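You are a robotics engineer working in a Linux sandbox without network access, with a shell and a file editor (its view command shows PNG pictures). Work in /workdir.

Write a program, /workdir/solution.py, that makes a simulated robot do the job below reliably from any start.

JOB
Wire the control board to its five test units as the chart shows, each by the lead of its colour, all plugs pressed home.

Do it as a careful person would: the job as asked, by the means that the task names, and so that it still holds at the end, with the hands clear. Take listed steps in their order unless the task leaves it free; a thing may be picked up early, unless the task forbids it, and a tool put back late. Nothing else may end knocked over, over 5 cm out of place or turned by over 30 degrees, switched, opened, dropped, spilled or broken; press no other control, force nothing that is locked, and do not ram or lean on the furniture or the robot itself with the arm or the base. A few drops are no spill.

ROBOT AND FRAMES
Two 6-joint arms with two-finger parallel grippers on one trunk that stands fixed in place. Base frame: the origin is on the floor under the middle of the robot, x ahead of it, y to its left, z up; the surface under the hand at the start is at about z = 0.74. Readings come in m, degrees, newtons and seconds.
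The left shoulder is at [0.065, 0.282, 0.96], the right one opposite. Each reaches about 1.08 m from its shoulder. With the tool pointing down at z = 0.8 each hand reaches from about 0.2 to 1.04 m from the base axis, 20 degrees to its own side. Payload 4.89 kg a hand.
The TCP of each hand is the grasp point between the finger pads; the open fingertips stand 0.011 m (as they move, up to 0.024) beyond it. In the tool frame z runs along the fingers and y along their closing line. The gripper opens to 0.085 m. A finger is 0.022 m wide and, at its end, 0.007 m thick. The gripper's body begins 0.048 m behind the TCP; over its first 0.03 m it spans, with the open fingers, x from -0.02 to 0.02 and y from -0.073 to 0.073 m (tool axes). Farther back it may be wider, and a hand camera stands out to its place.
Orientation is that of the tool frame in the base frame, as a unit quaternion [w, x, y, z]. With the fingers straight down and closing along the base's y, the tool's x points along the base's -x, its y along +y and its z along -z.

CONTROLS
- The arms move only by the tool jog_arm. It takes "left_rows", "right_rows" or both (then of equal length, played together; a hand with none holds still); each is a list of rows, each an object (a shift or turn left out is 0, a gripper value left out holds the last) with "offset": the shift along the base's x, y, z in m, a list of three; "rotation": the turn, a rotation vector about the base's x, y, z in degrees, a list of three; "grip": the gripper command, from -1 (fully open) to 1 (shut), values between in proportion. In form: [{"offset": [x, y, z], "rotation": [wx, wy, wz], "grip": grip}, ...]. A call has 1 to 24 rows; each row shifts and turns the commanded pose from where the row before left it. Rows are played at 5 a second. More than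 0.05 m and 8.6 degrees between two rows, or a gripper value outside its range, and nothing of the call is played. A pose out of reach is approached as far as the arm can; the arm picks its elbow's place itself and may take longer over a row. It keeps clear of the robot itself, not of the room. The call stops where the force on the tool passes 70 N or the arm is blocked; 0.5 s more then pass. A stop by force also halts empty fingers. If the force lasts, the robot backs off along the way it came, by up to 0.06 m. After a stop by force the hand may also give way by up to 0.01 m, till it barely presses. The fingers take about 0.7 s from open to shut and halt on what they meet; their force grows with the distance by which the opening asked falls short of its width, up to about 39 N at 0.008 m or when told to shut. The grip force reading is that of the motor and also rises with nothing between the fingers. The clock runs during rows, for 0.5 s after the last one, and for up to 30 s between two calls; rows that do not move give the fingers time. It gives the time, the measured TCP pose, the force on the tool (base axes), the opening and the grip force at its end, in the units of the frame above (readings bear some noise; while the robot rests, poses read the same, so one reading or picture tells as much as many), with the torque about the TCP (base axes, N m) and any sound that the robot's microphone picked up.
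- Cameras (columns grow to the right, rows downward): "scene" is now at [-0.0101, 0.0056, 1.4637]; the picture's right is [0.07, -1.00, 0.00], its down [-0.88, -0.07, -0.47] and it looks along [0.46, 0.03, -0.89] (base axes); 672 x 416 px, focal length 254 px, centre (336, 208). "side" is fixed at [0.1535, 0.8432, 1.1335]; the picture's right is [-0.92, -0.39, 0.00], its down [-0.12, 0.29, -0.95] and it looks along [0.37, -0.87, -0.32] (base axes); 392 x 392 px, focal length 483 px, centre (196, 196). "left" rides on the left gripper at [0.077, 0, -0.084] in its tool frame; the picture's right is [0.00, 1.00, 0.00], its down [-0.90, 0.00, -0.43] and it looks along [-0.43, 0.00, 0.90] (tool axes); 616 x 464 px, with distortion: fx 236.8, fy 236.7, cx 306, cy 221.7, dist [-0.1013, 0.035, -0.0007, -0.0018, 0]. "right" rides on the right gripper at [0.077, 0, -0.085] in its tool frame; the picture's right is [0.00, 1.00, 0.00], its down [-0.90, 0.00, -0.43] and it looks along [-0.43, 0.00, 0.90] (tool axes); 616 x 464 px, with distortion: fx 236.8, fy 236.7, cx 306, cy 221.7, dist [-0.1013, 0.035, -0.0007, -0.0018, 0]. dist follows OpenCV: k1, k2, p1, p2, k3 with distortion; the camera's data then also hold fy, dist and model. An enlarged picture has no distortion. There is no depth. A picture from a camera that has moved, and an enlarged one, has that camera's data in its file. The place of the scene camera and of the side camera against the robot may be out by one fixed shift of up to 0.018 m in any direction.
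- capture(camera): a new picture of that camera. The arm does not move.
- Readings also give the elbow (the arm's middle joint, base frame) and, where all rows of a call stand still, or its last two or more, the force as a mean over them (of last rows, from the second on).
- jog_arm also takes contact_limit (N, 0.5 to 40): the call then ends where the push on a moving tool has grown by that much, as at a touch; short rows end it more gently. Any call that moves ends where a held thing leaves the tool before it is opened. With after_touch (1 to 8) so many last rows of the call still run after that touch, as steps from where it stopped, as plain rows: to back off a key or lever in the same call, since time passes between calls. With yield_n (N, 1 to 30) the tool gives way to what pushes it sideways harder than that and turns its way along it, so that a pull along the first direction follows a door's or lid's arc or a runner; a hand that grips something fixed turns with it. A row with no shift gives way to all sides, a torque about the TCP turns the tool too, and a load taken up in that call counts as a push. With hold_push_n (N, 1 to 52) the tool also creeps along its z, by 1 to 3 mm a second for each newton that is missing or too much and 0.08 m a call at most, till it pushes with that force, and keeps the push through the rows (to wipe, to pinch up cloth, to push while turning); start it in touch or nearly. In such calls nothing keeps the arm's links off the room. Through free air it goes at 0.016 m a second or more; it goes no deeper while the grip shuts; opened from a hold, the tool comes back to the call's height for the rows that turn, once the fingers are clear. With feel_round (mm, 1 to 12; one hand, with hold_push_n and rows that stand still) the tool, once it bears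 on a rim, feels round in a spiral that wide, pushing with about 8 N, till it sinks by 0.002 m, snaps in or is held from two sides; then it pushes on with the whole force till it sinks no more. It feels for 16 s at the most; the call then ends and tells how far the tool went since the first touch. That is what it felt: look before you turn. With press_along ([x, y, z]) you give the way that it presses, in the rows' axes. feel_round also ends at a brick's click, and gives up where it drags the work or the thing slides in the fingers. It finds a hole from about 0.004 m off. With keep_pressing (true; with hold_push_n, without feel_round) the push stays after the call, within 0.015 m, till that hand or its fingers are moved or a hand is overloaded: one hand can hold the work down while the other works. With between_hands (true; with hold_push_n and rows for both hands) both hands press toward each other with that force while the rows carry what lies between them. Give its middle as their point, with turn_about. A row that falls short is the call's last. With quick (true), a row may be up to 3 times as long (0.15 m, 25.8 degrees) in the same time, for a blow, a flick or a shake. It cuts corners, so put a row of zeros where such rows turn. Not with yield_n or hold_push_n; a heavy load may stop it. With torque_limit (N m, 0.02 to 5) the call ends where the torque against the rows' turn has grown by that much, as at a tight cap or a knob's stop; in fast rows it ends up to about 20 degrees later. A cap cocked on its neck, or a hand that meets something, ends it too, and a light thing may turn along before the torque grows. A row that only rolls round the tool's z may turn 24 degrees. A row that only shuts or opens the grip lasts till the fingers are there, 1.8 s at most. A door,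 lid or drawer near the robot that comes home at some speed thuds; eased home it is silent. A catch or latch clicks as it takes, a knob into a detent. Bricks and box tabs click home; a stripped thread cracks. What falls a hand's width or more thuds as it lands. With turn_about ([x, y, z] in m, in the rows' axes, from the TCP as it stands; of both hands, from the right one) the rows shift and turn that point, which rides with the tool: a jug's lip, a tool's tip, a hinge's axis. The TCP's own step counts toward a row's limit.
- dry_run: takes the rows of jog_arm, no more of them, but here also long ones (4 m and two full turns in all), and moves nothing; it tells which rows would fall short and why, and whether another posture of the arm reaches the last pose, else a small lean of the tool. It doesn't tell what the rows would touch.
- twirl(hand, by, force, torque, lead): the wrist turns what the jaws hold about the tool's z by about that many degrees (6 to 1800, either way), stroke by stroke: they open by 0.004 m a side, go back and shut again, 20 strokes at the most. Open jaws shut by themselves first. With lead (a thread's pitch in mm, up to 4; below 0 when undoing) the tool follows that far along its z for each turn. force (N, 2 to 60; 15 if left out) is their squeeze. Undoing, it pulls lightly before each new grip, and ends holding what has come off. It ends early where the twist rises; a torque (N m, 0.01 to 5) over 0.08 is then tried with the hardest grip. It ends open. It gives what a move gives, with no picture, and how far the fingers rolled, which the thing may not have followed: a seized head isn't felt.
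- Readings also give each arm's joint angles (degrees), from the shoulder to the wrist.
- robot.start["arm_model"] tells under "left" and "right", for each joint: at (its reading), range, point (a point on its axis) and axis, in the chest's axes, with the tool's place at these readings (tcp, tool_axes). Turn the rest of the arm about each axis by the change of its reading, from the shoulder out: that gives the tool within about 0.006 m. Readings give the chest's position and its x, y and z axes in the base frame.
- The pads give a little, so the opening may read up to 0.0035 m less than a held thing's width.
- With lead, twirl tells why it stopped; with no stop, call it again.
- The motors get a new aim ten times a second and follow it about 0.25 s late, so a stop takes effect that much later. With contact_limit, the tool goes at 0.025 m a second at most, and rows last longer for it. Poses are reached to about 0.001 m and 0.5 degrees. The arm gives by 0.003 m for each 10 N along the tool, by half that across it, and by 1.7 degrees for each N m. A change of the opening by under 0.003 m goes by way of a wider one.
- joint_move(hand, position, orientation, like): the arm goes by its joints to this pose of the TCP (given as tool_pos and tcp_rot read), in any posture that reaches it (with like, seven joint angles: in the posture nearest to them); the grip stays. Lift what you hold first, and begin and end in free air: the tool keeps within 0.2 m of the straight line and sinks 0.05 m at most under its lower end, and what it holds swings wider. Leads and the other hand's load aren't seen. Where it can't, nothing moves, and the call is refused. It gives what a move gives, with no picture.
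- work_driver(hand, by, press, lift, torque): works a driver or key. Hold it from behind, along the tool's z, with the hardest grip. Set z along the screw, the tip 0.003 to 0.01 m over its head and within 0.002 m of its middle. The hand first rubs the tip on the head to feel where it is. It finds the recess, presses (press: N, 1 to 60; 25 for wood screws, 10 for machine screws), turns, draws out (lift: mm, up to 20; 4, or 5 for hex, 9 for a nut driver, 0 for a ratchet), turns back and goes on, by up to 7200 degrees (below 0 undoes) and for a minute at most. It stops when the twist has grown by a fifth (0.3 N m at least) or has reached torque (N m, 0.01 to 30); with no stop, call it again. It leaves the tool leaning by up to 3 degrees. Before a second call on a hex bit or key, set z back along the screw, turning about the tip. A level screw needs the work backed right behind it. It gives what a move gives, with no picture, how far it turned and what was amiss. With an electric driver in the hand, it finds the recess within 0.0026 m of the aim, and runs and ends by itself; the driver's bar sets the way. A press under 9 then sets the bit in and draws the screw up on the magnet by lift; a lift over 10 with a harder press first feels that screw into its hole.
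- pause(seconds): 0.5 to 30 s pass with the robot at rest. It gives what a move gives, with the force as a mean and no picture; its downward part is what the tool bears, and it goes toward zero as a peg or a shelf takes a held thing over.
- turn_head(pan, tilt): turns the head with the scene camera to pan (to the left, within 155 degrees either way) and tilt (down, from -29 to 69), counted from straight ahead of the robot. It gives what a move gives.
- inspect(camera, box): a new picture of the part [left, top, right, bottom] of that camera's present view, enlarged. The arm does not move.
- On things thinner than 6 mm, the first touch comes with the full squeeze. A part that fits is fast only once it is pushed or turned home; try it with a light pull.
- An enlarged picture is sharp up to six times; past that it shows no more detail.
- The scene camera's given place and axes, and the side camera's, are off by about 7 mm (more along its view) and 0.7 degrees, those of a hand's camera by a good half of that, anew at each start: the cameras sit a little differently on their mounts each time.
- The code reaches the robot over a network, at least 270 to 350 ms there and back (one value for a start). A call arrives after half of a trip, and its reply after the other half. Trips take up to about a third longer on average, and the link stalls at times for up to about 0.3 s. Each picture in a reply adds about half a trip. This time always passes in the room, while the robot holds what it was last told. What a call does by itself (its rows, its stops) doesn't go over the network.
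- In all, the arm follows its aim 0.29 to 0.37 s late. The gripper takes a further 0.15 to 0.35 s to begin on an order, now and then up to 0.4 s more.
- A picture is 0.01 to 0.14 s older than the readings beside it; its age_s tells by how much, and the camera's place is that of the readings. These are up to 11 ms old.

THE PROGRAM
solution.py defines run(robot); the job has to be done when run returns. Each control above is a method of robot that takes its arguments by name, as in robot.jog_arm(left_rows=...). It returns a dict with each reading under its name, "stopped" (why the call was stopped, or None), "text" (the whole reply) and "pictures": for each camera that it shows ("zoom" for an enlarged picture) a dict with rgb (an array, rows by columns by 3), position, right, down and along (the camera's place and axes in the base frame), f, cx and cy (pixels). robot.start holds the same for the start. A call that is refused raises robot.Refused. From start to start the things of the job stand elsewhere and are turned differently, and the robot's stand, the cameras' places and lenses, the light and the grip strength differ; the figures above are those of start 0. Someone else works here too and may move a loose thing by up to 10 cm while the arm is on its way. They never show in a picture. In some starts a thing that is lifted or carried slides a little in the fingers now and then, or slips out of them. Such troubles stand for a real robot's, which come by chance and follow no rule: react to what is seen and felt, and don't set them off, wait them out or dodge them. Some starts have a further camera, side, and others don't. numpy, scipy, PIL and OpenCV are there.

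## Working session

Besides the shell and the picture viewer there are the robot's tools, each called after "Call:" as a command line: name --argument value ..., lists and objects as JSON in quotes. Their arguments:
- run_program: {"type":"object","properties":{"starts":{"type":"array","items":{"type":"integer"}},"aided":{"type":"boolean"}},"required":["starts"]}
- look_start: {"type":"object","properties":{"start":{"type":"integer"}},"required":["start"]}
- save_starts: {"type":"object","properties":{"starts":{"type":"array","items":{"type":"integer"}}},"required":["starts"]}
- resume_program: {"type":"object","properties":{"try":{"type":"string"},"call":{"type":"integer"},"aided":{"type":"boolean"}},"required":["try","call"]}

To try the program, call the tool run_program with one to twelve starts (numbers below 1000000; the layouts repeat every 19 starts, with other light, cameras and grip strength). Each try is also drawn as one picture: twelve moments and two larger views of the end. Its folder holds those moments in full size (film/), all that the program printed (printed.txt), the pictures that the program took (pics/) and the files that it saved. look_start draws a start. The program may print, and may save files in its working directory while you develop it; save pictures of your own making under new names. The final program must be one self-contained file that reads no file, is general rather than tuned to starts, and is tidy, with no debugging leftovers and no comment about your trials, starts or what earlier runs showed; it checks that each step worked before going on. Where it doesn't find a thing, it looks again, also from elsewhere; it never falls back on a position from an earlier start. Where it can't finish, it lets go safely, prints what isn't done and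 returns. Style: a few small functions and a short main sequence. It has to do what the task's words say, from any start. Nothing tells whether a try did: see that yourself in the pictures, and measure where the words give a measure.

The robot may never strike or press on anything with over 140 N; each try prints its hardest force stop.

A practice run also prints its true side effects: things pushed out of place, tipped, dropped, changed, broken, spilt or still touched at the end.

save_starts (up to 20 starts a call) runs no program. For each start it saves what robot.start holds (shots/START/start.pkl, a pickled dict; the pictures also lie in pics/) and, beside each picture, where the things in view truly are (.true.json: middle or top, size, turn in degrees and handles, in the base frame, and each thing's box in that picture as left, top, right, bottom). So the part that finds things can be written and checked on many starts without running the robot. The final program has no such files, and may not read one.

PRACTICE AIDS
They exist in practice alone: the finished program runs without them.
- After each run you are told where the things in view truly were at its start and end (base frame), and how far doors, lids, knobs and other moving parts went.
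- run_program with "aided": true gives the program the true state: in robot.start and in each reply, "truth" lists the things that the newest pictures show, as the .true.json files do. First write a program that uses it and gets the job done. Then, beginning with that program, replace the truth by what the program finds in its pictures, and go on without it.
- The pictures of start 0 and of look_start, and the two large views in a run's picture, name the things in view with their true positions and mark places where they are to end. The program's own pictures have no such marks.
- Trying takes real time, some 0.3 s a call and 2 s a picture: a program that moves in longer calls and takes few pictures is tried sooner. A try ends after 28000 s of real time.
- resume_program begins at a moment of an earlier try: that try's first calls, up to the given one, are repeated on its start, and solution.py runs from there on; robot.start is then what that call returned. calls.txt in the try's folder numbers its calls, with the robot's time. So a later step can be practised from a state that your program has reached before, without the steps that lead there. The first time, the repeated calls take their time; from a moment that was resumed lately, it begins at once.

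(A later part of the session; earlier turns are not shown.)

```bash
cd /workdir && ls && wc -l src/* && cat build.sh && cat src/a_base.py src/c_hand.py
```

```text
__pycache__
build.sh
cal0.pkl
chk.py
chk2.py
dv.py
ev.py
exp.py
exp1.py
held.pkl
ik.py
lib0.py
meas.py
mkheld.py
mont.py
off.py
pics
plan.py
runs
seat.py
sheet.py
shots
solution.py
src
src_v1
src_v2
start0
t1.py
t10.py
t11.py
t12.py
t13.py
t14.py
t15.py
t16.py
t17.py
t18.py
t19.py
t2.py
t20.py
t21.py
t22.py
t3.py
t4.py
t5.py
t6.py
t7.py
t8.py
t9.py
tri.py
v
  109 src/a_base.py
  203 src/b2_plug.py
  141 src/b_survey.py
  172 src/c_hand.py
  151 src/d_plan.py
   88 src/dev.py
  279 src/e_work.py
   25 src/probe.py
   92 src/proto.py
   31 src/reach.py
 1291 total
#!/bin/sh
cd /workdir/src
cat a_base.py b_survey.py b2_plug.py c_hand.py d_plan.py e_work.py $1 > ../solution.py
python3 -m py_compile ../solution.py && wc -l ../solution.py
"""Wire the control board to its five test units as the chart shows."""
from itertools import product

import cv2
import numpy as np
from scipy.linalg import block_diag
from scipy.optimize import least_squares, linear_sum_assignment
from scipy.spatial.transform import Rotation

X, Y, Z = np.eye(3)
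TABLE_Z = 0.74            # rough height of the bench; the survey measures it
SOCKET_HEIGHT = 0.037     # socket mouths above the bench
BENCH_DEPTH = 0.262       # how far the bench reaches in front of the sockets
LABEL_BEFORE = 0.024      # a socket's name is printed this far in front of it
TINTS = {"brown": (0.5, 0.33, 0.22), "red": (0.8, 0.18, 0.16), "yellow": (0.95, 0.8, 0.2),
         "white": (1.0, 1.0, 1.0), "blue": (0.16, 0.32, 0.7)}
ORDER = ("red", "brown", "white", "yellow", "blue")
# Hue, its tolerance, least and most saturation, least brightness; after white balance.
HUES = {"brown": (26, 15, 0.24, 0.72, 0.1), "red": (358, 12, 0.42, 1.1, 0.1), "yellow": (52, 13, 0.42, 1.1, 0.25),
        "white": (0, 190, -1, 0.15, 0.5), "blue": (218, 16, 0.42, 1.1, 0.15), "blade": (50, 190, -1, 0.17, 0.5)}
# Half sizes of a plug's body and blade: along it, across its wide side, across its thin side.
LARGE = np.array([[0.0117, 0.0078, 0.00633], [0.0044, 0.0056, 0.0035]])
SMALL = np.array([[0.0117, 0.00633, 0.00633], [0.0044, 0.0042, 0.00215]])
SIZES = {"brown": LARGE, "red": LARGE, "yellow": SMALL, "white": SMALL, "blue": SMALL}
ROUND = 0.002             # radius of the body's edges
SHOULDER = np.array([0.065, 0.282, 0.96])     # of the left arm, as is PARKING
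PARKING = np.array([0.45, 0.33, 1.38])
WIDEST = 0.085            # the gripper's full opening
FINGER_END = 0.0235       # how far the nearly shut fingers reach beyond the TCP
# The hand's cross-sections: distance behind the finger ends, half width, reach beyond the pad, room to keep.
SECTIONS = np.array([[0, 0.011, 0.007, 0.0009], [0.009, 0.011, 0.0105, 0.0012], [0.032, 0.011, 0.012, 0.002],
                     [0.042, 0.014, 0.032, 0.003], [0.075, 0.02, 0.046, 0.006], [0.105, 0.036, 0.056, 0.01],
                     [0.135, 0.045, 0.04, 0.015], [0.32, 0.06, 0.05, 0.02]])
# Corners of what stands about a socket, from the middle of its mouth.
HOUSING = np.array([[-0.039, -0.036, -0.05], [0.09, 0.036, 0]])
FITTINGS = {"port": np.array([[-0.056, -0.038, -0.05], [0.09, 0.038, -0.028]]),
            "unit": np.array([[0.041, -0.028, -0.05], [0.09, 0.028, 0.038]])}
SEATED = np.array([[-0.0065, -0.008, 0], [0.0065, 0.008, 0.036]])
RANDOM = np.random.default_rng(0)


class Trouble(Exception):
    """A step did not work."""


def unit(v):
    return v / np.linalg.norm(v)


def turn(axis, degrees):
    return Rotation.from_rotvec(np.asarray(axis, float) * degrees, degrees=True).as_matrix()


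def tool_axes(yaw, lean, roll=0):
    """Tool pointing down, its fingers swung aside by roll and ahead by lean, then turned by yaw."""
    return turn(Z, yaw) @ turn(Y, -lean) @ turn(X, roll) @ np.diag([-1.0, 1.0, -1.0])


class View:
    """An undistorted picture with the place of its camera."""

    def __init__(self, picture, white=1.0):
        self.rgb = np.float32(picture["rgb"] / white)
        self.f = picture["f"]
        self.centre = np.array([picture["cx"], picture["cy"]]) - 0.5
        self.place = np.array(picture["position"], float)
        self.axes = np.array([picture[k] for k in ("right", "down", "along")], float).T
        self.given = self.place, self.axes

    def correct(self, error):
        """Apply a mounting error: shift and turn in the camera's axes, shift in the base's."""
        place, axes = self.given
        self.place = place + axes @ error[:3] + error[6:]
        self.axes = axes @ Rotation.from_rotvec(error[3:6]).as_matrix()
        return self

    def pixel(self, points):
        local = (points - self.place) @ self.axes
        return self.centre + self.f * local[..., :2] / np.maximum(local[..., 2:], 1e-3)

    def point(self, pixel, height):
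        ray = self.axes @ np.append((np.asarray(pixel) - self.centre) / self.f, 1)
        return self.place + ray * (height - self.place[2]) / ray[2]

    def sees(self, points, margin=0):
        pixel = self.pixel(points)
        return ((pixel >= margin) & (pixel <= np.array(self.rgb.shape[1::-1]) - 1 - margin)).all(-1)

    def sample(self, points, image=None):
        """The picture's values at a two-dimensional array of points in the room."""
        pixel = self.pixel(points).astype(np.float32)
        image = self.rgb if image is None else image
        return cv2.remap(image, pixel, None, cv2.INTER_LINEAR, borderMode=cv2.BORDER_REPLICATE)


def plan_grid(centre, half_x, half_y, step):
    """Points of a level rectangle, laid out as the robot would read it."""
    rows, columns = round(half_x / step), round(half_y / step)
    down, right = np.mgrid[-rows:rows + 1, -columns:columns + 1]
    return centre - step * (down[..., None] * X + right[..., None] * Y)


def ink(rgb, size):
    """How much darker each pixel is than the surface around it, from 0 to 1."""
    grey = cv2.GaussianBlur(rgb.mean(2), (0, 0), 0.6)
    paper = cv2.morphologyEx(grey, cv2.MORPH_CLOSE, np.ones((size, size), np.uint8))
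    return 1 - (grey + 1) / (paper + 1)


# ---------------------------------------------------------------- the hands

def tool_angles(axes):
    """Yaw, lean and roll of a tool frame."""
    return Rotation.from_matrix(axes @ tool_axes(0, 0).T).as_euler("ZYX", degrees=True) * [1, -1, 1]


class Hand:
    """One hand: its moves, its readings and its camera. The other hand waits overhead while it works."""

    def __init__(self, robot, name):
        self.robot, self.name = robot, name
        self.side = 1 if name == "left" else -1
        self.other, self.parked = None, False
        self.reading = robot.start
        self.camera_error, self.white = np.zeros(9), 1.0
        self.lens = robot.start["pictures"][name]
        axes = np.array([self.lens[k] for k in ("right", "down", "along")]).T
        self.mount = (self.lens["position"] - self.place) @ self.axes, self.axes.T @ axes

    @property
    def place(self):
        return np.array(self.reading[self.name + "_tool_pos"])

    @property
    def axes(self):
        return Rotation.from_quat(np.roll(self.reading[self.name + "_tcp_rot"], -1)).as_matrix()

    @property
    def gap(self):
        return self.reading[self.name + "_finger_gap"]

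    def rows(self, poses, step=0.04, twist=8.0):
        """Rows that lead from the present pose through the given (place, axes) poses."""
        rows, place, axes = [], self.place, self.axes
        for goal, goal_axes in poses:
            first, last = tool_angles(axes), tool_angles(goal_axes)
            yaw, lean, roll = np.abs(last - first)
            count = int(max(np.linalg.norm(goal - place) / step, np.hypot(yaw + roll, lean) / twist)) + 1
            for angles in np.linspace(first, last, count + 1)[1:]:
                change = Rotation.from_matrix(tool_axes(*angles) @ axes.T).as_rotvec(degrees=True)
                rows.append({"offset": ((goal - place) / count).tolist(), "rotation": change.tolist()})
                axes = tool_axes(*angles)
            place = goal
        return rows

    def play(self, rows, **options):
        if not self.parked:
            self.other.park()
        for first in range(0, len(rows), 24):
            try:
                self.reading = self.robot.jog_arm(**{self.name + "_rows": rows[first:first + 24]}, **options)
            except self.robot.Refused as refusal:
                raise Trouble(f"a move was refused ({refusal})") from refusal
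            if self.reading["stopped"]:
                return False
        return True

    def park(self):
        if not self.parked:
            self.parked = True
            above = np.r_[self.place[:2], max(self.place[2], TABLE_Z + 0.22)]
            self.play(self.rows([(above, self.axes), (PARKING * [1, self.side, 1], tool_axes(0, 0))]))

    def move(self, *poses, **options):
        """Go through the poses; tells whether nothing stopped the hand."""
        self.parked = False
        return self.play(self.rows(poses) + [{}], **options)

    def go(self, *poses):
        if not self.move(*poses) or np.linalg.norm(self.place - poses[-1][0]) > 0.01:
            raise Trouble("the hand did not get through")

    def creep(self, place, axes):
        """Feel the way to a pose and take out what the joints' play leaves of an error."""
        for _ in range(3):
            if not self.move((place, axes), contact_limit=7) or np.linalg.norm(self.place - place) < 0.0009:
                break
        return np.linalg.norm(self.place - place)

    def rise(self, height):
        if self.place[2] < height - 0.005:
            self.move((np.r_[self.place[:2], height], self.axes))

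    def open_to(self, gap):
        self.play([{"grip": 1 - 2 * gap / WIDEST}, {}])

    def shut(self):
        self.play([{"grip": 1}, {}])

    def heard(self, sound):
        return any(sound in line for line in self.reading["text"].splitlines() if "heard" in line)

    def reaches(self, *poses):
        """Whether the arm can pass the poses, with a little to spare toward the trunk."""
        self.other.park()
        rows = self.rows([*poses, (poses[-1][0] - 0.008 * X, poses[-1][1])], 0.25, 40)
        try:
            return "would fall short" not in self.robot.dry_run(**{self.name + "_rows": rows})["text"]
        except self.robot.Refused:
            return False

    def look(self, centre, radius):
        """A picture from the hand's camera, enlarged around a point."""
        height, width = self.lens["rgb"].shape[:2]
        local = ((centre - self.place) @ self.axes - self.mount[0]) @ self.mount[1]
        lens = np.array([[self.lens["f"], 0, self.lens["cx"]], [0, self.lens["f"], self.lens["cy"]], Z])
        middle = cv2.projectPoints(local[None], np.zeros(3), np.zeros(3), lens,
                                   np.array(self.lens.get("dist", np.zeros(5)), float))[0].ravel()
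        half = np.array([4 / 3, 1]) * np.clip(self.lens["f"] * radius / max(local[2], 0.05), 39, height / 2.1)
        middle = np.clip(middle, half, [width, height] - half)
        box = np.r_[middle - half, middle + half].round().astype(int).tolist()
        picture = self.robot.inspect(camera=self.name, box=box)["pictures"]["zoom"]
        return View(picture, self.white).correct(self.camera_error)


def look_at_chart(robot):
    """Read the chart with the head's camera, from several angles if need be."""
    for pan, tilt, reach in ((0, 50, 0.4), (0, 42, 0.3), (-8, 46, 0.3), (8, 46, 0.3), (0, 40, 0.55)):
        robot.turn_head(pan=pan, tilt=tilt)
        scene = View(robot.capture(camera="scene")["pictures"]["scene"])
        corners = [[x, y + 0.012 * pan, z] for x, z in ((0.55, TABLE_Z), (0.85, 1.03)) for y in (-reach, reach)]
        pixels = np.clip(scene.pixel(np.array(corners)), 0, scene.rgb.shape[1::-1])
        box = np.r_[pixels.min(0), pixels.max(0)].astype(int).tolist()
        try:
            return read_chart(View(robot.inspect(camera="scene", box=box)["pictures"]["zoom"]).rgb)
        except Trouble:
            continue
    raise Trouble("the chart could not be read")


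def find_row(hand):
    """Rough places of the ten sockets."""
    height, marks = TABLE_Z + SOCKET_HEIGHT, []
    for x, y in ((0.47, -0.17), (0.47, 0.0), (0.47, 0.17), (0.42, 0.28), (0.51, 0.1), (0.51, -0.08), (0.42, -0.28)):
        hand.move((np.array([x, y, 0.93]), tool_axes(0, 0)))
        for mark in socket_marks(hand.look(np.array([x - 0.01, y, height]), 0.13), height):
            if all(np.linalg.norm(mark - other) > 0.016 for other in marks):
                marks.append(mark)
        if len(in_one_row(marks)) == 10:
            return in_one_row(marks)
    raise Trouble("the ten sockets were not found")


def measure_row(hand, row):
    """Measure the sockets and calibrate the hand's camera on them; gives them and the views taken."""
    stations = [(row[8:], 0, 0), (row[6:9], 0, 35), (row[3:8], -70, -10), (row[3:8], 0, 0), (row[3:8], 70, -10),
                (row[3:8], 0, -40), (row[:3], 0, 0), (row[1:4], 0, 35)]
    views, mounts, gaps = [], [], []
    for group, yaw, lean in stations:
        middle = group.mean(0)
        ahead = (0.012 + 0.001 * abs(lean)) * (-1 if lean > 0 else 1)
        hand.move((middle + 0.1 * Z + ahead * turn(Z, yaw) @ X, tool_axes(yaw, lean)))
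        views.append(hand.look(middle - 0.01 * X, 0.085))
        mounts.append(np.c_[views[-1].given[1], np.eye(3)])
        gaps.append(views[-1].given[0] - hand.place)
    offset = -np.linalg.lstsq(np.vstack(mounts), np.hstack(gaps), rcond=None)[0][3:]
    sockets, hand.camera_error = adjust(views, row, offset)
    hand.white *= np.median(views[6].sample(plan_grid(sockets[1] - 0.011 * X, 0.003, 0.015, 0.001)), axis=(0, 1))
    return sockets, views


def survey(left, right):
    """Read the chart, let both hands measure the sockets and tell which lead goes where."""
    left.park()
    right.park()
    chart = look_at_chart(left.robot)
    first, first_views = measure_row(right, find_row(right))
    second, second_views = measure_row(left, first)
    return assign_sockets(chart, (first + second) / 2, first_views + second_views)
```

```bash
cd /workdir && cat src/d_plan.py src/e_work.py
```

```text
# ---------------------------------------------------------------- planning grips

def hand_points(gap):
    """Points of the hand and its camera in the tool's frame, and the room that each needs."""
    points = [(x, 0, -0.084, 0.01) for x in (0.05, 0.064, 0.077)]
    for behind in np.r_[0:0.05:0.005, 0.05:0.32:0.013]:
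        half, reach, room = (np.interp(behind, SECTIONS[:, 0], column) for column in SECTIONS.T[1:])
        inner = gap / 2 if behind < 0.06 else 0
        points += [(x, side * y, FINGER_END - behind, room) for x in np.linspace(-half, half, 4)
                   for y in np.linspace(inner, gap / 2 + reach, 3) for side in (-1, 1)]
    return np.array(points)[:, :3], np.array(points)[:, 3]


def wrist_bottom(hand, place, axes):
    """Height of the underside of the joint between forearm and wrist; it sinks as the tool points outward."""
    wrist = place - 0.242 * axes[:, 2]
    outward = axes[:, 2] @ unit((wrist - SHOULDER * [1, hand.side, 1]) * [1, 1, 0])
    return wrist[2] - 0.1 * max(outward, 0) / np.hypot(outward, axes[2, 2]) - 0.092


class Bench:
    """The sockets, keyed by (colour, end), which of them hold a plug, and the room left to the hand."""

    def __init__(self, wiring):
        self.sockets = {(colour, end): socket for colour, pair in wiring.items()
                        for end, socket in zip(("port", "unit"), pair)}
        self.filled = set()
        self.row, self.middle, self.top = np.mean(list(self.sockets.values()), 0)
        self.table = self.top - SOCKET_HEIGHT

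    def seated(self, colour):
        return [(colour, end) for end in ("port", "unit") if (colour, end) in self.filled]

    def empty(self, colour):
        """A lead's empty sockets; the port first, for a unit can also be reached from the side."""
        return [(colour, end) for end in ("port", "unit") if (colour, end) not in self.filled]

    def home(self, key, flip=1):
        """A plug's pose when it is pressed home; it fits either way round."""
        return Plug(key[0], self.sockets[key] + 0.0113 * Z, np.array([-Z, flip * Y, flip * X]).T)

    def on_row(self, point):
        return any(((HOUSING[0] <= point - socket) & (point - socket <= HOUSING[1]))[:2].all()
                   for socket in self.sockets.values())

    def room(self, hand, place, axes, gap):
        """The hand's least spare room at a pose; below zero it comes too near to something."""
        boxes = [socket + shape for key, socket in self.sockets.items() for shape in (HOUSING, FITTINGS[key[1]])]
        low, high = np.swapaxes(boxes + [self.sockets[key] + SEATED for key in self.filled], 0, 1)
        points, needed = hand_points(gap)
        points = place + points @ axes.T
        height = points[:, 2] - self.table
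        to_chart = np.maximum(self.row + 0.09 + 0.5 * height - points[:, 0], height - 0.27)
        near = points[height < 0.12, None]
        to_boxes = np.full(len(points), 1.0)
        to_boxes[height < 0.12] = np.maximum(low - near, near - high).max(2).min(1)
        spare = np.min([height, to_chart, to_boxes], 0) - needed
        return min(spare.min(), wrist_bottom(hand, place, axes) - self.table)


class Grip:
    """A way to take a plug: from which face, how far off square, how steeply from behind and how deep."""

    def __init__(self, face, skew, slant, depth):
        self.face, self.skew, self.slant, self.depth = face, skew, slant, depth

    def pose(self, plug, skew=None):
        """The tool's pose: the fingers end short of the body's front, and the camera sees the blade."""
        side = plug.axes @ turn(X, self.face + (self.skew if skew is None else skew))
        cos, sin = np.cos(np.radians(self.slant)), np.sin(np.radians(self.slant))
        place = [0.008 - FINGER_END * cos - 0.011 * sin, 0, FINGER_END * sin + 0.011 * cos - self.depth]
        return plug.centre + side @ place, side @ tool_axes(180, self.slant - 90)

    def held(self, plug):
        """The plug in the tool's frame once the pads have squared it."""
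        return plug.seen_from(*self.pose(plug, 0))

    def opening(self, plug):
        return plug.width(self.pose(plug)[1][:, 1]) + 0.011

    def awkwardness(self, plug):
        closing = self.pose(plug)[1][:, 1]
        return (self.skew / 14) ** 2 + ((self.slant - 36) / 10) ** 2 + (0.007 - self.depth) / 0.003 + 2 * closing[2] ** 2


def tool_pose(held, goal):
    """The tool's pose that puts a held plug at the goal."""
    axes = goal.axes @ held.axes.T
    return goal.centre - axes @ held.centre, axes


def way_in(bench, place, axes):
    """Poses on the way to a socket: where the plug is looked at over the bare bench, then ever nearer."""
    back = -unit(axes[:, 2] * [1, 1, 0])
    across = np.clip(place[1] + 0.025 * back[1], bench.middle - 0.21, bench.middle + 0.21)
    return [(np.array([bench.row - 0.13, across, bench.table + 0.145]), tool_axes(tool_angles(axes)[0], -15)),
            (place + 0.02 * back + 0.06 * Z, axes), (place + 0.02 * back + 0.028 * Z, axes)]


def way_down(bench, place, axes):
    return [(np.r_[place[:2], bench.table + 0.2], axes), (place + 0.04 * Z, axes)]


def seating(hand, bench, held, tightest=-0.001):
    """An empty socket and a tool pose that seats the held plug, from the front or the side away from its cord."""
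    for key in bench.empty(held.colour):
        poses = [tool_pose(held, bench.home(key, flip)) for flip in (1, -1)]
        for place, axes in sorted(poses, key=lambda pose: hand.side * pose[1][1, 2]):
            wraps = any(axes[1, 2] * np.sign(bench.sockets[other][1] - place[1]) < -0.2
                        for other in bench.seated(held.colour))
            if axes[0, 2] > -0.2 and not wraps and bench.room(hand, place, axes, held.width(Y) + 0.007) > tightest \
                    and hand.reaches(*way_in(bench, place, axes), (place, axes)):
                return key, place, axes
    return None


def possible_grips(hand, bench, plug, slants, depths, spread):
    """Grips with room for the hand, the handiest first; spread varies the choice after a failure."""
    grips = []
    for face, skew, slant in product((0, 90, 180, 270), range(-32, 33, 8), slants):
        axes = Grip(face, skew, slant, 0).pose(plug)[1]
        if axes[2, 2] < -0.45 and abs(axes[2, 1]) < 0.75:
            choices = (Grip(face, skew, slant, depth) for depth in depths)
            roomy = (grip for grip in choices if bench.room(hand, *grip.pose(plug), grip.opening(plug)) > 0)
            grips.append(next(roomy, None))
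    return sorted(filter(None, grips), key=lambda grip: grip.awkwardness(plug) + spread * RANDOM.random())


def can_take(hand, bench, plug, grip):
    place, axes = grip.pose(plug)
    return hand.reaches(*way_down(bench, place, axes), (place, axes))


def grip_to_seat(hand, bench, plug, spread):
    """A grip with which the plug can be taken and seated; None if there is none."""
    seatable = {}
    for grip in possible_grips(hand, bench, plug, (25, 31, 37, 43, 49), (0.007, 0.0052, 0.004, 0.003, 0.002), spread)[:20]:
        kind = grip.face, grip.slant
        if kind not in seatable:
            seatable[kind] = seating(hand, bench, grip.held(plug))
        if seatable[kind] and can_take(hand, bench, plug, grip):
            return grip
    return None


def grip_to_move(hand, bench, plug, spread):
    """Any grip with which the plug can be laid elsewhere; None if there is none."""
    grips = possible_grips(hand, bench, plug, (43, 55, 70, 90), (0.0052, 0.003, 0.001, -0.001), spread)
    return next((grip for grip in grips[:20] if can_take(hand, bench, plug, grip)), None)


# ---------------------------------------------------------------- finding loose plugs

def plug_spots(hand, bench, colour, station):
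    """Where loose plugs of a colour may lie, those on the open bench first."""
    hand.rise(bench.table + 0.22)
    x, y = np.array([bench.row - 0.04, bench.middle]) + station
    hand.move((np.array([x, y, bench.table + 0.28]), tool_axes(0, -15)))
    spots = []
    for side in (-0.19, 0.19):
        centre = np.array([x - 0.1, y + side, bench.table + 0.01])
        view = hand.look(centre, 0.2)
        seated = [unit(bench.home(key).centre - view.place) for key in bench.seated(colour)]
        for spot in lumps(view, colour, centre, 0.3):
            raised = view.point(view.pixel(spot), bench.top + 0.01)
            spot = raised if bench.on_row(raised) else spot
            if spot[0] > bench.row - BENCH_DEPTH and abs(spot[1]) < 0.55 \
                    and all(np.linalg.norm(np.cross(spot - view.place, ray)) > 0.014 for ray in seated) \
                    and all(np.linalg.norm(spot - other) > 0.012 for other in spots):
                spots.append(spot)
    return sorted(spots, key=lambda spot: abs(bench.row - 0.16 - spot[0]) + max(abs(spot[1] - bench.middle) - 0.36, 0))


def measure_plug(hand, bench, colour, spot):
    """The pose of the plug at about this spot, from two views; None if there is no plug."""
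    for _ in range(2):
        stations = [np.r_[spot[:2] + shift, bench.table + 0.22] for shift in ([0.04, -0.07], [0.12, 0.07])]
        views = []
        for station in sorted(stations, key=lambda station: np.linalg.norm(station - hand.place)):
            hand.move((station, tool_axes(0, -10)))
            views.append(hand.look(spot, 0.05))
        meetings = [meeting_point(views, pair) for pair in product(*(lumps(view, colour, spot, 0.07) for view in views))]
        centres = [point for point, miss in meetings if miss < 0.004 and -0.004 < point[2] - bench.table < 0.12]
        spot = min(centres or [spot], key=lambda point: np.linalg.norm(point - spot))
        if all(view.sees(plan_grid(spot, 0.022, 0.022, 0.022)).all() for view in views):
            break
    plug = fit_plug(colour, views, spot)
    if plug.quality < 0.5 or any(np.linalg.norm(plug.centre - bench.home(key).centre) < 0.008 for key in bench.filled):
        return None
    flat = plug.squared(Z)
    flat.centre[2] = bench.table + flat.width(Z) / 2
    lies_flat = abs(plug.centre[2] - flat.centre[2]) < 0.0035 and np.all(np.abs(plug.axes - flat.axes)[2] < [0.13, 0.26, 0.26])
    return flat if lies_flat else plug


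def loose_plugs(hand, bench, colour, other_first):
    """The lead's loose plugs, one by one; looks from further places till all of them are found."""
    found, tried = [], []
    for station in ((0, 0), (-0.08, -0.2), (-0.08, 0.2), (0.14, 0)):
        spots = plug_spots(hand, bench, colour, station)[:4]
        if other_first and not bench.seated(colour):
            spots[:2] = spots[:2][::-1]
        for spot in spots:
            if any(np.linalg.norm(spot - other) < 0.008 for other in tried):
                continue
            tried.append(spot)
            plug = measure_plug(hand, bench, colour, spot)
            if plug and all(np.linalg.norm(plug.centre - other.centre) > 0.008 for other in found):
                found.append(plug)
                yield plug
                if len(found) == len(bench.empty(colour)):
                    return


# ---------------------------------------------------------------- handling plugs

def pick_up(hand, bench, plug, grip):
    """Take a plug and lift it; gives its expected pose in the tool's frame."""
    hand.open_to(grip.opening(plug))
    hand.go(*way_down(bench, *grip.pose(plug)))
    plug = fit_again(hand.look(plug.centre, 0.03), plug)
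    place, axes = grip.pose(plug)
    if plug.quality < 0.2 or bench.room(hand, place, axes, grip.opening(plug)) < -0.008:
        raise Trouble("the plug has moved")
    hand.creep(place + 0.012 * Z, axes)
    if hand.creep(place, axes) > grip.depth + 0.003:
        raise Trouble("something is in the fingers' way")
    held = grip.held(plug)
    held.centre += (place - hand.place) @ axes * [1, 0, 1]
    hand.shut()
    hand.rise(bench.table + 0.12)
    if hand.gap < 0.003:
        raise Trouble("the fingers missed the plug")
    return held


def draw_clear(hand, bench, colour, spread):
    """Lift the lead off its neighbours and let its other plug down on the open bench."""
    x, y = bench.row - 0.2, bench.sockets[colour, "port"][1] - 0.08 + spread * RANDOM.uniform(-0.02, 0.06)
    axes = tool_axes(spread * RANDOM.uniform(-20, 20), -15)
    hand.move(*[(bench.table * Z + place, axes) for place in ((x, hand.place[1], 0.33), (x, y, 0.33), (x, y, 0.15))])


def measure_held(hand, expected):
    """The pose that the plug really has between the pads."""
    if abs(hand.gap - 0.0145) > 0.0028:
        raise Trouble("the plug is not square between the pads")
    outside = expected.carried(hand.place, hand.axes)
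    view, closing = hand.look(outside.centre, 0.032), hand.axes[:, 1]
    rolled = Plug(outside.colour, outside.centre, outside.axes @ turn(X, 90))
    fits = [fit_held_plug(view, guess, closing) for guess in (outside, rolled)]
    plug = max(fits, key=lambda fit: fit.quality - 100 * abs(fit.width(closing) - hand.gap) + 0.08 * (fit is fits[0]))
    if plug.quality < 0:
        raise Trouble("the plug is not seen between the pads")
    held = plug.seen_from(hand.place, hand.axes)
    held.centre[1] = 0
    return held


def press_home(hand):
    """Feel for the socket and press; tells whether the plug snapped home."""
    hand.play([{}] * 5, hold_push_n=16, feel_round=6, press_along=[0, 0, -1])
    return hand.heard("snap")


def sweep_mouth(hand, place, axes):
    """Push cords off a socket's mouth with the plug's tip."""
    ahead = unit(axes[:, 2] * [1, 1, 0])
    hand.move((place - 0.018 * ahead + 0.006 * Z, axes), contact_limit=3)
    low = np.r_[place[:2], np.clip(hand.place[2] + 0.001, place[2] + 0.009, place[2] + 0.012)]
    hand.move((low - 0.018 * ahead, axes), (low + 0.004 * ahead, axes), contact_limit=9)


def let_go(hand):
    """Open a little and back out along the fingers, clear of the cords."""
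    hand.open_to(hand.gap + 0.009)
    hand.move((hand.place - 0.16 * hand.axes[:, 2], hand.axes))


def plug_in(hand, bench, held):
    """Seat the held plug. It is measured before each try; later tries aim off along the camera's line of sight."""
    target = seating(hand, bench, held, -0.002)
    for off in (0, 0.003, -0.003):
        if target:
            hand.go(way_in(bench, *target[1:])[0])
            held = measure_held(hand, held)
            target = seating(hand, bench, held) or seating(hand, bench, held, -0.005)
        if not target:
            raise Trouble("the plug cannot be seated as it is held")
        key, place, axes = target
        place = place - off * unit(axes[:, 2] * [1, 1, 0])
        hand.go(*way_in(bench, place, axes)[1:])
        if off:
            sweep_mouth(hand, place, axes)
        hand.creep(place + 0.012 * Z, axes)
        if press_home(hand):
            bench.filled.add(key)
            return let_go(hand)
        hand.go((hand.place + 0.02 * Z, axes), way_in(bench, place, axes)[1])
    raise Trouble("the plug did not go in")


def lay_down(hand, bench, held):
    """Put the held plug on the open bench, pointing away from its seated fellow."""
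    anchors = [bench.sockets[key][1] for key in bench.seated(held.colour)] or [bench.middle - 0.2]
    side = 1 if anchors[0] < bench.middle - 0.1 else -1
    spot = np.array([bench.row - 0.18, anchors[0] + 0.09 * side, bench.table + 0.075])
    spot[:2] += RANDOM.uniform(-0.015, 0.015, 2)
    axes = tool_axes(-30 * side, np.clip(-np.degrees(np.arcsin(held.axes[2, 0])), -50, 0))
    hand.rise(bench.table + 0.145)
    hand.move((spot + 0.07 * Z, axes), (spot, axes))
    hand.move((spot - 0.047 * Z, axes), contact_limit=5)
    hand.open_to(0.04)


def hand_across(hands, bench, key):
    """The hand with more room in front of a socket: that of the other side."""
    return min(hands, key=lambda hand: hand.side * (bench.sockets[key][1] - 0.1))


def take_seated(hand, bench, key):
    """Close the fingers on a seated plug; gives its pose in the tool's frame, or None if the socket is empty."""
    plug, grip = bench.home(key), Grip(180, 0, 35, 0.008)
    place, axes = grip.pose(plug)
    hand.rise(bench.table + 0.2)
    hand.open_to(plug.width(Y) + 0.009)
    hand.go((np.array([bench.row - 0.13, place[1], bench.table + 0.2]), axes), (place - 0.05 * X + 0.02 * Z, axes))
    if hand.creep(place + 0.001 * Z, axes) > 0.005:
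        hand.move((hand.place - 0.16 * axes[:, 2], axes))
        raise Trouble("the seated plug is out of reach")
    hand.shut()
    return grip.held(plug) if hand.gap > 0.009 else None


def unplug(hand, bench, key):
    """Pull a seated plug out again, to start its lead afresh."""
    held = take_seated(hand, bench, key)
    bench.filled.discard(key)
    if held is None:
        let_go(hand)
        raise Trouble("the plug had come out")
    hand.move((hand.place + 0.025 * Z, hand.axes), (hand.place - 0.09 * X + 0.09 * Z, hand.axes))
    return held


def take_plug(hands, bench, colour, failures):
    """Take a plug of this lead, at best so that it can be seated at once; gives the hand and what it holds."""
    spread, awkward, seated = 1.5 * min(failures, 2), [], bench.seated(colour)
    if seated and bench.sockets[colour, "unit"][1] < bench.middle:
        hands = hands[::-1]
    if not seated or failures % 4 < 3:
        for plug in loose_plugs(hands[0], bench, colour, other_first=failures % 2):
            for hand in hands:
                grip = grip_to_seat(hand, bench, plug, spread)
                if grip:
                    return hand, pick_up(hand, bench, plug, grip)
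            awkward.append(plug)
    if (colour, "unit") not in seated:
        for plug, hand in product(awkward, hands):
            grip = grip_to_move(hand, bench, plug, spread)
            if grip:
                return hand, pick_up(hand, bench, plug, grip)
    if not seated:
        raise Trouble("no plug was found that can be taken")
    hand = hand_across(hands, bench, seated[0])
    return hand, unplug(hand, bench, seated[0])


def connect_lead(hands, bench, colour):
    """Seat the lead's loose plugs; one that will not go in is laid down and taken anew."""
    failures = 0
    while bench.empty(colour) and failures < 9:
        hand, seated = None, bench.seated(colour)
        try:
            hand, held = take_plug(hands, bench, colour, failures)
            if not bench.seated(colour):
                failures += len(seated)
                draw_clear(hand, bench, colour, min(3 * failures, 3))
            plug_in(hand, bench, held)
        except Trouble as trouble:
            failures += 1
            print(f"{colour} lead: {trouble}")
            if hand and hand.gap > 0.003:
                lay_down(hand, bench, held)


def looks_seated(hand, bench, key):
    home = bench.home(key)
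    hand.rise(bench.table + 0.21)
    for aside in (0, -0.06, 0.06):
        hand.move((home.centre + [-0.1, aside, 0.17], tool_axes(0, 12)))
        out, quality = standing_out(hand.look(home.centre, 0.03), home)
        if quality > 0.15:
            return out < 0.0015
    return False


def check_seated(hands, bench):
    """Look at each seated plug; feel for those in doubt and press them home again."""
    keys = sorted(bench.filled, key=lambda key: bench.sockets[key][1])
    for key in [key for key in keys if not looks_seated(hands[0], bench, key)]:
        hand = hand_across(hands, bench, key)
        try:
            if take_seated(hand, bench, key):
                press_home(hand)
            else:
                bench.filled.discard(key)
            let_go(hand)
        except Trouble as trouble:
            print(f"{key[0]} lead: {trouble}")


def run(robot):
    hands = left, right = Hand(robot, "left"), Hand(robot, "right")
    left.other, right.other = right, left
    try:
        bench = Bench(survey(left, right))
    except Trouble as trouble:
        print(f"Nothing is wired: {trouble}.")
        return
    for _ in range(3):
        for colour in ORDER:
            connect_lead(hands, bench, colour)
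        check_seated(hands, bench)
        if len(bench.filled) == len(bench.sockets):
            break
    left.park()
    right.park()
    missing = [" ".join(key) for key in bench.sockets if key not in bench.filled]
    print("Not plugged in: " + ", ".join(missing) if missing else "All five leads are plugged in.")
```

Call:
run_program --starts '[8,9,10,12,13,14]' --aided true

```text
start 8: the program ran to its end; ended at 716 s after 366 calls; force stops 0; side effects: none; picture: runs/013_start8/film.png
truly, at the start (base frame, m): brown lead middle [0.43, -0.079, 0.743]; brown plug middle [0.381, 0.016, 0.746], turned 17.0 degrees; brown plug middle [0.427, 0.03, 0.747], turned 17.0 degrees; red lead middle [0.316, -0.273, 0.743]; red plug middle [0.306, -0.164, 0.746], turned -7.0 degrees; red plug middle [0.353, -0.171, 0.746], turned -7.0 degrees; yellow lead middle [0.346, 0.252, 0.743]; yellow plug middle [0.375, 0.356, 0.746], turned -28.0 degrees; yellow plug middle [0.417, 0.334, 0.746], turned -28.0 degrees; white lead middle [0.403, 0.083, 0.748]; white plug middle [0.384, 0.169, 0.746], turned -6.0 degrees; white plug middle [0.432, 0.164, 0.746], turned -6.0 degrees; blue lead middle [0.26, -0.04, 0.743]; blue plug middle [0.286, 0.065, 0.746], turned -27.0 degrees; blue plug middle [0.329, 0.044, 0.746], turned -27.0 degrees; thumb bolt middle [0.525, 0.48, 0.763], turned -90.0 degrees
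truly, at the end (base frame, m): brown lead middle [0.548, 0.166, 0.857]; brown plug middle [0.499, 0.135, 0.789], turned 90.0 degrees; brown plug middle [0.5, 0.22, 0.788], turned -91.0 degrees; red lead middle [0.517, 0.163, 0.809]; red plug middle [0.5, 0.3, 0.788], turned -90.0 degrees; red plug middle [0.5, 0.07, 0.788], turned 90.0 degrees; yellow lead middle [0.521, 0.021, 0.867]; yellow plug middle [0.5, 0.102, 0.788], turned 90.0 degrees; yellow plug middle [0.5, -0.07, 0.788], turned -91.0 degrees; white lead middle [0.527, -0.078, 0.862]; white plug middle [0.5, 0.006, 0.788], turned 89.0 degrees; white plug middle [0.499, -0.13, 0.789], turned -90.0 degrees; blue lead middle [0.488, -0.078, 0.828]; blue plug middle [0.499, -0.19, 0.788], turned -90.0 degrees; blue plug middle [0.5, 0.038, 0.788], turned 90.0 degrees
t=716.0 calls=366 wall=1285 All five leads are plugged in.

start 9: the program ran to its end; ended at 919 s after 465 calls; force stops 0; side effects: none; picture: runs/013_start9/film.png
truly, at the start (base frame, m): brown lead middle [0.323, -0.196, 0.743]; brown plug middle [0.322, -0.088, 0.746], turned -13.0 degrees; brown plug middle [0.369, -0.098, 0.746], turned -13.0 degrees; red lead middle [0.236, -0.137, 0.743]; red plug middle [0.212, -0.03, 0.746], turned 0.0 degrees; red plug middle [0.26, -0.031, 0.747], turned 0.0 degrees; yellow lead middle [0.249, 0.185, 0.743]; yellow plug middle [0.239, 0.293, 0.746], turned -8.0 degrees; yellow plug middle [0.287, 0.286, 0.746], turned -8.0 degrees; white lead middle [0.344, 0.075, 0.743]; white plug middle [0.332, 0.183, 0.746], turned -6.0 degrees; white plug middle [0.379, 0.178, 0.746], turned -6.0 degrees; blue lead middle [0.269, -0.024, 0.743]; blue plug middle [0.243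, 0.051, 0.746], turned 16.0 degrees; blue plug middle [0.29, 0.065, 0.746], turned 16.0 degrees; wiring chart middle [0.693, -0.046, 0.873], turned -94.0 degrees
truly, at the end (base frame, m): brown lead middle [0.497, 0.105, 0.82]; brown plug middle [0.449, 0.17, 0.788], turned -90.0 degrees; brown plug middle [0.45, 0.084, 0.789], turned 90.0 degrees; red lead middle [0.44, 0.115, 0.804]; red plug middle [0.45, 0.25, 0.788], turned 89.0 degrees; red plug middle [0.45, 0.02, 0.788], turned 90.0 degrees; yellow lead middle [0.486, -0.033, 0.875]; yellow plug middle [0.45, -0.12, 0.788], turned 91.0 degrees; yellow plug middle [0.45, 0.052, 0.789], turned 90.0 degrees; white lead middle [0.507, -0.117, 0.848]; white plug middle [0.45, -0.044, 0.788], turned 90.0 degrees; white plug middle [0.45, -0.18, 0.789], turned -90.0 degrees; blue lead middle [0.455, -0.113, 0.826]; blue plug middle [0.45, -0.24, 0.788], turned 91.0 degrees; blue plug middle [0.449, -0.012, 0.788], turned 90.0 degrees
t=918.5 calls=465 wall=1667 brown: plug cannot be seated as it is held; white: plug cannot be seated as it is held; yellow: plug cannot be seated as it is held; All five leads are plugged in.

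start 10: the program ran to its end; ended at 921 s after 437 calls; force stops 0; side effects: none; picture: runs/013_start10/film.png
truly, at the start (base frame, m): brown lead middle [0.42, -0.083, 0.743]; brown plug middle [0.375, 0.016, 0.746], turned 11.0 degrees; brown plug middle [0.422, 0.026, 0.747], turned 11.0 degrees; red lead middle [0.287, -0.175, 0.743]; red plug middle [0.292, -0.066, 0.746], turned -16.0 degrees; red plug middle [0.338, -0.079, 0.746], turned -16.0 degrees; yellow lead middle [0.355, 0.242, 0.743]; yellow plug middle [0.387, 0.345, 0.746], turned -30.0 degrees; yellow plug middle [0.428, 0.321, 0.746], turned -30.0 degrees; white lead middle [0.4, 0.083, 0.743]; white plug middle [0.381, 0.157, 0.746], turned -8.0 degrees; white plug middle [0.429, 0.15, 0.746], turned -8.0 degrees; blue lead middle [0.269, 0.059, 0.743]; blue plug middle [0.287, 0.166, 0.746], turned -23.0 degrees; blue plug middle [0.332, 0.147, 0.746], turned -23.0 degrees; thumb bolt middle [0.525, 0.48, 0.763], turned -90.0 degrees
truly, at the end (base frame, m): brown lead middle [0.553, 0.169, 0.84]; brown plug middle [0.499, 0.134, 0.789], turned 90.0 degrees; brown plug middle [0.5, 0.22, 0.788], turned -90.0 degrees; red lead middle [0.517, 0.186, 0.853]; red plug middle [0.5, 0.3, 0.788], turned 89.0 degrees; red plug middle [0.499, 0.071, 0.79], turned 90.0 degrees; yellow lead middle [0.489, 0.01, 0.879]; yellow plug middle [0.499, 0.102, 0.788], turned 89.0 degrees; yellow plug middle [0.499, -0.07, 0.789], turned -90.0 degrees; white lead middle [0.476, -0.069, 0.779]; white plug middle [0.501, 0.006, 0.788], turned 90.0 degrees; white plug middle [0.5, -0.13, 0.788], turned 90.0 degrees; blue lead middle [0.494, -0.049, 0.815]; blue plug middle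 [0.5, -0.19, 0.788], turned -90.0 degrees; blue plug middle [0.5, 0.038, 0.788], turned 91.0 degrees
t=920.5 calls=437 wall=1624 white: fingers missed the plug; white: seated plug is out of reach; All five leads are plugged in.

start 12: the program ran to its end; ended at 1161 s after 593 calls; force stops 0; side effects: none; picture: runs/013_start12/film.png
truly, at the start (base frame, m): brown lead middle [0.313, -0.11, 0.747]; brown plug middle [0.309, -0.003, 0.747], turned -10.0 degrees; brown plug middle [0.356, -0.011, 0.747], turned -10.0 degrees; red lead middle [0.304, -0.254, 0.743]; red plug middle [0.294, -0.145, 0.746], turned -8.0 degrees; red plug middle [0.342, -0.152, 0.746], turned -8.0 degrees; yellow lead middle [0.321, 0.229, 0.743]; yellow plug middle [0.313, 0.337, 0.746], turned -8.0 degrees; yellow plug middle [0.36, 0.33, 0.746], turned -9.0 degrees; white lead middle [0.352, 0.042, 0.744]; white plug middle [0.322, 0.092, 0.746], turned 19.0 degrees; white plug middle [0.368, 0.108, 0.746], turned 19.0 degrees; blue lead middle [0.229, -0.107, 0.743]; blue plug middle [0.225, 0.002, 0.746], turned -11.0 degrees; blue plug middle [0.272, -0.007, 0.746], turned -11.0 degrees; wiring chart middle [0.723, -0.007, 0.873], turned -91.0 degrees
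truly, at the end (base frame, m): brown lead middle [0.451, 0.092, 0.819]; brown plug middle [0.45, 0.084, 0.788], turned 90.0 degrees; brown plug middle [0.45, 0.17, 0.788], turned 89.0 degrees; red lead middle [0.47, 0.119, 0.813]; red plug middle [0.45, 0.249, 0.789], turned 89.0 degrees; red plug middle [0.45, 0.019, 0.788], turned 88.0 degrees; yellow lead middle [0.435, -0.017, 0.809]; yellow plug middle [0.449, -0.121, 0.789], turned -91.0 degrees; yellow plug middle [0.449, 0.052, 0.788], turned -89.0 degrees; white lead middle [0.441, -0.136, 0.832]; white plug middle [0.45, -0.045, 0.788], turned 89.0 degrees; white plug middle [0.45, -0.18, 0.788], turned -89.0 degrees; blue lead middle [0.441, -0.092, 0.83]; blue plug middle [0.45, -0.239, 0.788], turned -89.0 degrees; blue plug middle [0.45, -0.011, 0.788], turned 91.0 degrees; spares carton middle [0.355, -0.4, 0.75], turned -85.0 degrees
t=1161.0 calls=593 wall=2248 red: plug cannot be seated as it is held; brown: plug cannot be seated as it is held; yellow: plug did not go in; blue: hand did not get through; All five leads are plugged in.

start 13: the program ran to its end; ended at 1456 s after 717 calls; force stops 1, the hardest at 70 N; side effects: none; picture: runs/013_start13/film.png
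truly, at the start (base frame, m): brown lead middle [0.336, -0.205, 0.744]; brown plug middle [0.331, -0.095, 0.746], turned -10.0 degrees; brown plug middle [0.377, -0.106, 0.746], turned -10.0 degrees; red lead middle [0.324, -0.227, 0.745]; red plug middle [0.235, -0.169, 0.746], turned 39.0 degrees; red plug middle [0.271, -0.127, 0.747], turned 38.0 degrees; yellow lead middle [0.241, 0.242, 0.743]; yellow plug middle [0.277, 0.344, 0.746], turned -32.0 degrees; yellow plug middle [0.318, 0.319, 0.746], turned -32.0 degrees; white lead middle [0.349, 0.075, 0.743]; white plug middle [0.323, 0.181, 0.746], turned 1.0 degrees; white plug middle [0.371, 0.182, 0.746], turned 1.0 degrees; blue lead middle [0.255, -0.076, 0.743]; blue plug middle [0.228, -0.004, 0.746], turned -10.0 degrees; blue plug middle [0.275, -0.012, 0.746], turned -10.0 degrees; wiring chart middle [0.72, 0.061, 0.873], turned -82.0 degrees
truly, at the end (base frame, m): brown lead middle [0.435, 0.09, 0.799]; brown plug middle [0.452, 0.083, 0.789], turned 90.0 degrees; brown plug middle [0.45, 0.17, 0.788], turned 89.0 degrees; red lead middle [0.466, 0.112, 0.816]; red plug middle [0.45, 0.249, 0.788], turned -90.0 degrees; red plug middle [0.45, 0.02, 0.789], turned 90.0 degrees; yellow lead middle [0.467, -0.021, 0.813]; yellow plug middle [0.451, 0.053, 0.789], turned 90.0 degrees; yellow plug middle [0.45, -0.12, 0.788], turned -89.0 degrees; white lead middle [0.482, -0.114, 0.877]; white plug middle [0.45, -0.042, 0.789], turned 88.0 degrees; white plug middle [0.45, -0.18, 0.788], turned -91.0 degrees; blue lead middle [0.436, -0.099, 0.822]; blue plug middle [0.45, -0.239, 0.789], turned -89.0 degrees; blue plug middle [0.45, -0.011, 0.788], turned 90.0 degrees
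t=1456.3 calls=717 wall=2686 red: plug cannot be seated as it is held; brown: plug cannot be seated as it is held; brown: plug is not square between the pads; white: plug cannot be seated as it is held; yellow: plug cannot be seated as it is held; blue: plug cannot be seated as it is held; blue: plug did not go in; brown: seated plug is out of reach; All five leads are plugged in.

start 14: the program ran to its end; ended at 809 s after 424 calls; force stops 0; side effects: none; picture: runs/013_start14/film.png
truly, at the start (base frame, m): brown lead middle [0.36, -0.123, 0.743]; brown plug middle [0.323, -0.021, 0.746], turned 7.0 degrees; brown plug middle [0.371, -0.015, 0.746], turned 7.0 degrees; red lead middle [0.227, -0.245, 0.743]; red plug middle [0.226, -0.136, 0.746], turned -13.0 degrees; red plug middle [0.273, -0.147, 0.746], turned -13.0 degrees; yellow lead middle [0.311, 0.221, 0.743]; yellow plug middle [0.31, 0.304, 0.746], turned 21.0 degrees; yellow plug middle [0.355, 0.321, 0.746], turned 21.0 degrees; white lead middle [0.303, 0.06, 0.743]; white plug middle [0.308, 0.168, 0.746], turned -16.0 degrees; white plug middle [0.355, 0.155, 0.746], turned -16.0 degrees; blue lead middle [0.265, -0.021, 0.744]; blue plug middle [0.22, 0.079, 0.746], turned 11.0 degrees; blue plug middle [0.268, 0.087, 0.746], turned 13.0 degrees; wiring chart middle [0.679, 0.152, 0.873], turned -86.0 degrees
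truly, at the end (base frame, m): brown lead middle [0.468, 0.148, 0.824]; brown plug middle [0.45, 0.084, 0.788], turned 90.0 degrees; brown plug middle [0.45, 0.171, 0.789], turned -90.0 degrees; red lead middle [0.47, 0.114, 0.811]; red plug middle [0.45, 0.249, 0.788], turned -89.0 degrees; red plug middle [0.45, 0.021, 0.788], turned 90.0 degrees; yellow lead middle [0.479, -0.026, 0.855]; yellow plug middle [0.449, 0.052, 0.788], turned 90.0 degrees; yellow plug middle [0.45, -0.12, 0.789], turned 89.0 degrees; white lead middle [0.445, -0.106, 0.798]; white plug middle [0.45, -0.045, 0.788], turned 90.0 degrees; white plug middle [0.449, -0.18, 0.789], turned -90.0 degrees; blue lead middle [0.453, -0.12, 0.816]; blue plug middle [0.449, -0.24, 0.788], turned -90.0 degrees; blue plug middle [0.45, -0.012, 0.788], turned 89.0 degrees; spares carton middle [0.355, -0.4, 0.75], turned -85.0 degrees
t=809.0 calls=424 wall=1441 brown: plug cannot be seated as it is held; white: plug cannot be seated as it is held; blue: hand did not get through; All five leads are plugged in.
```

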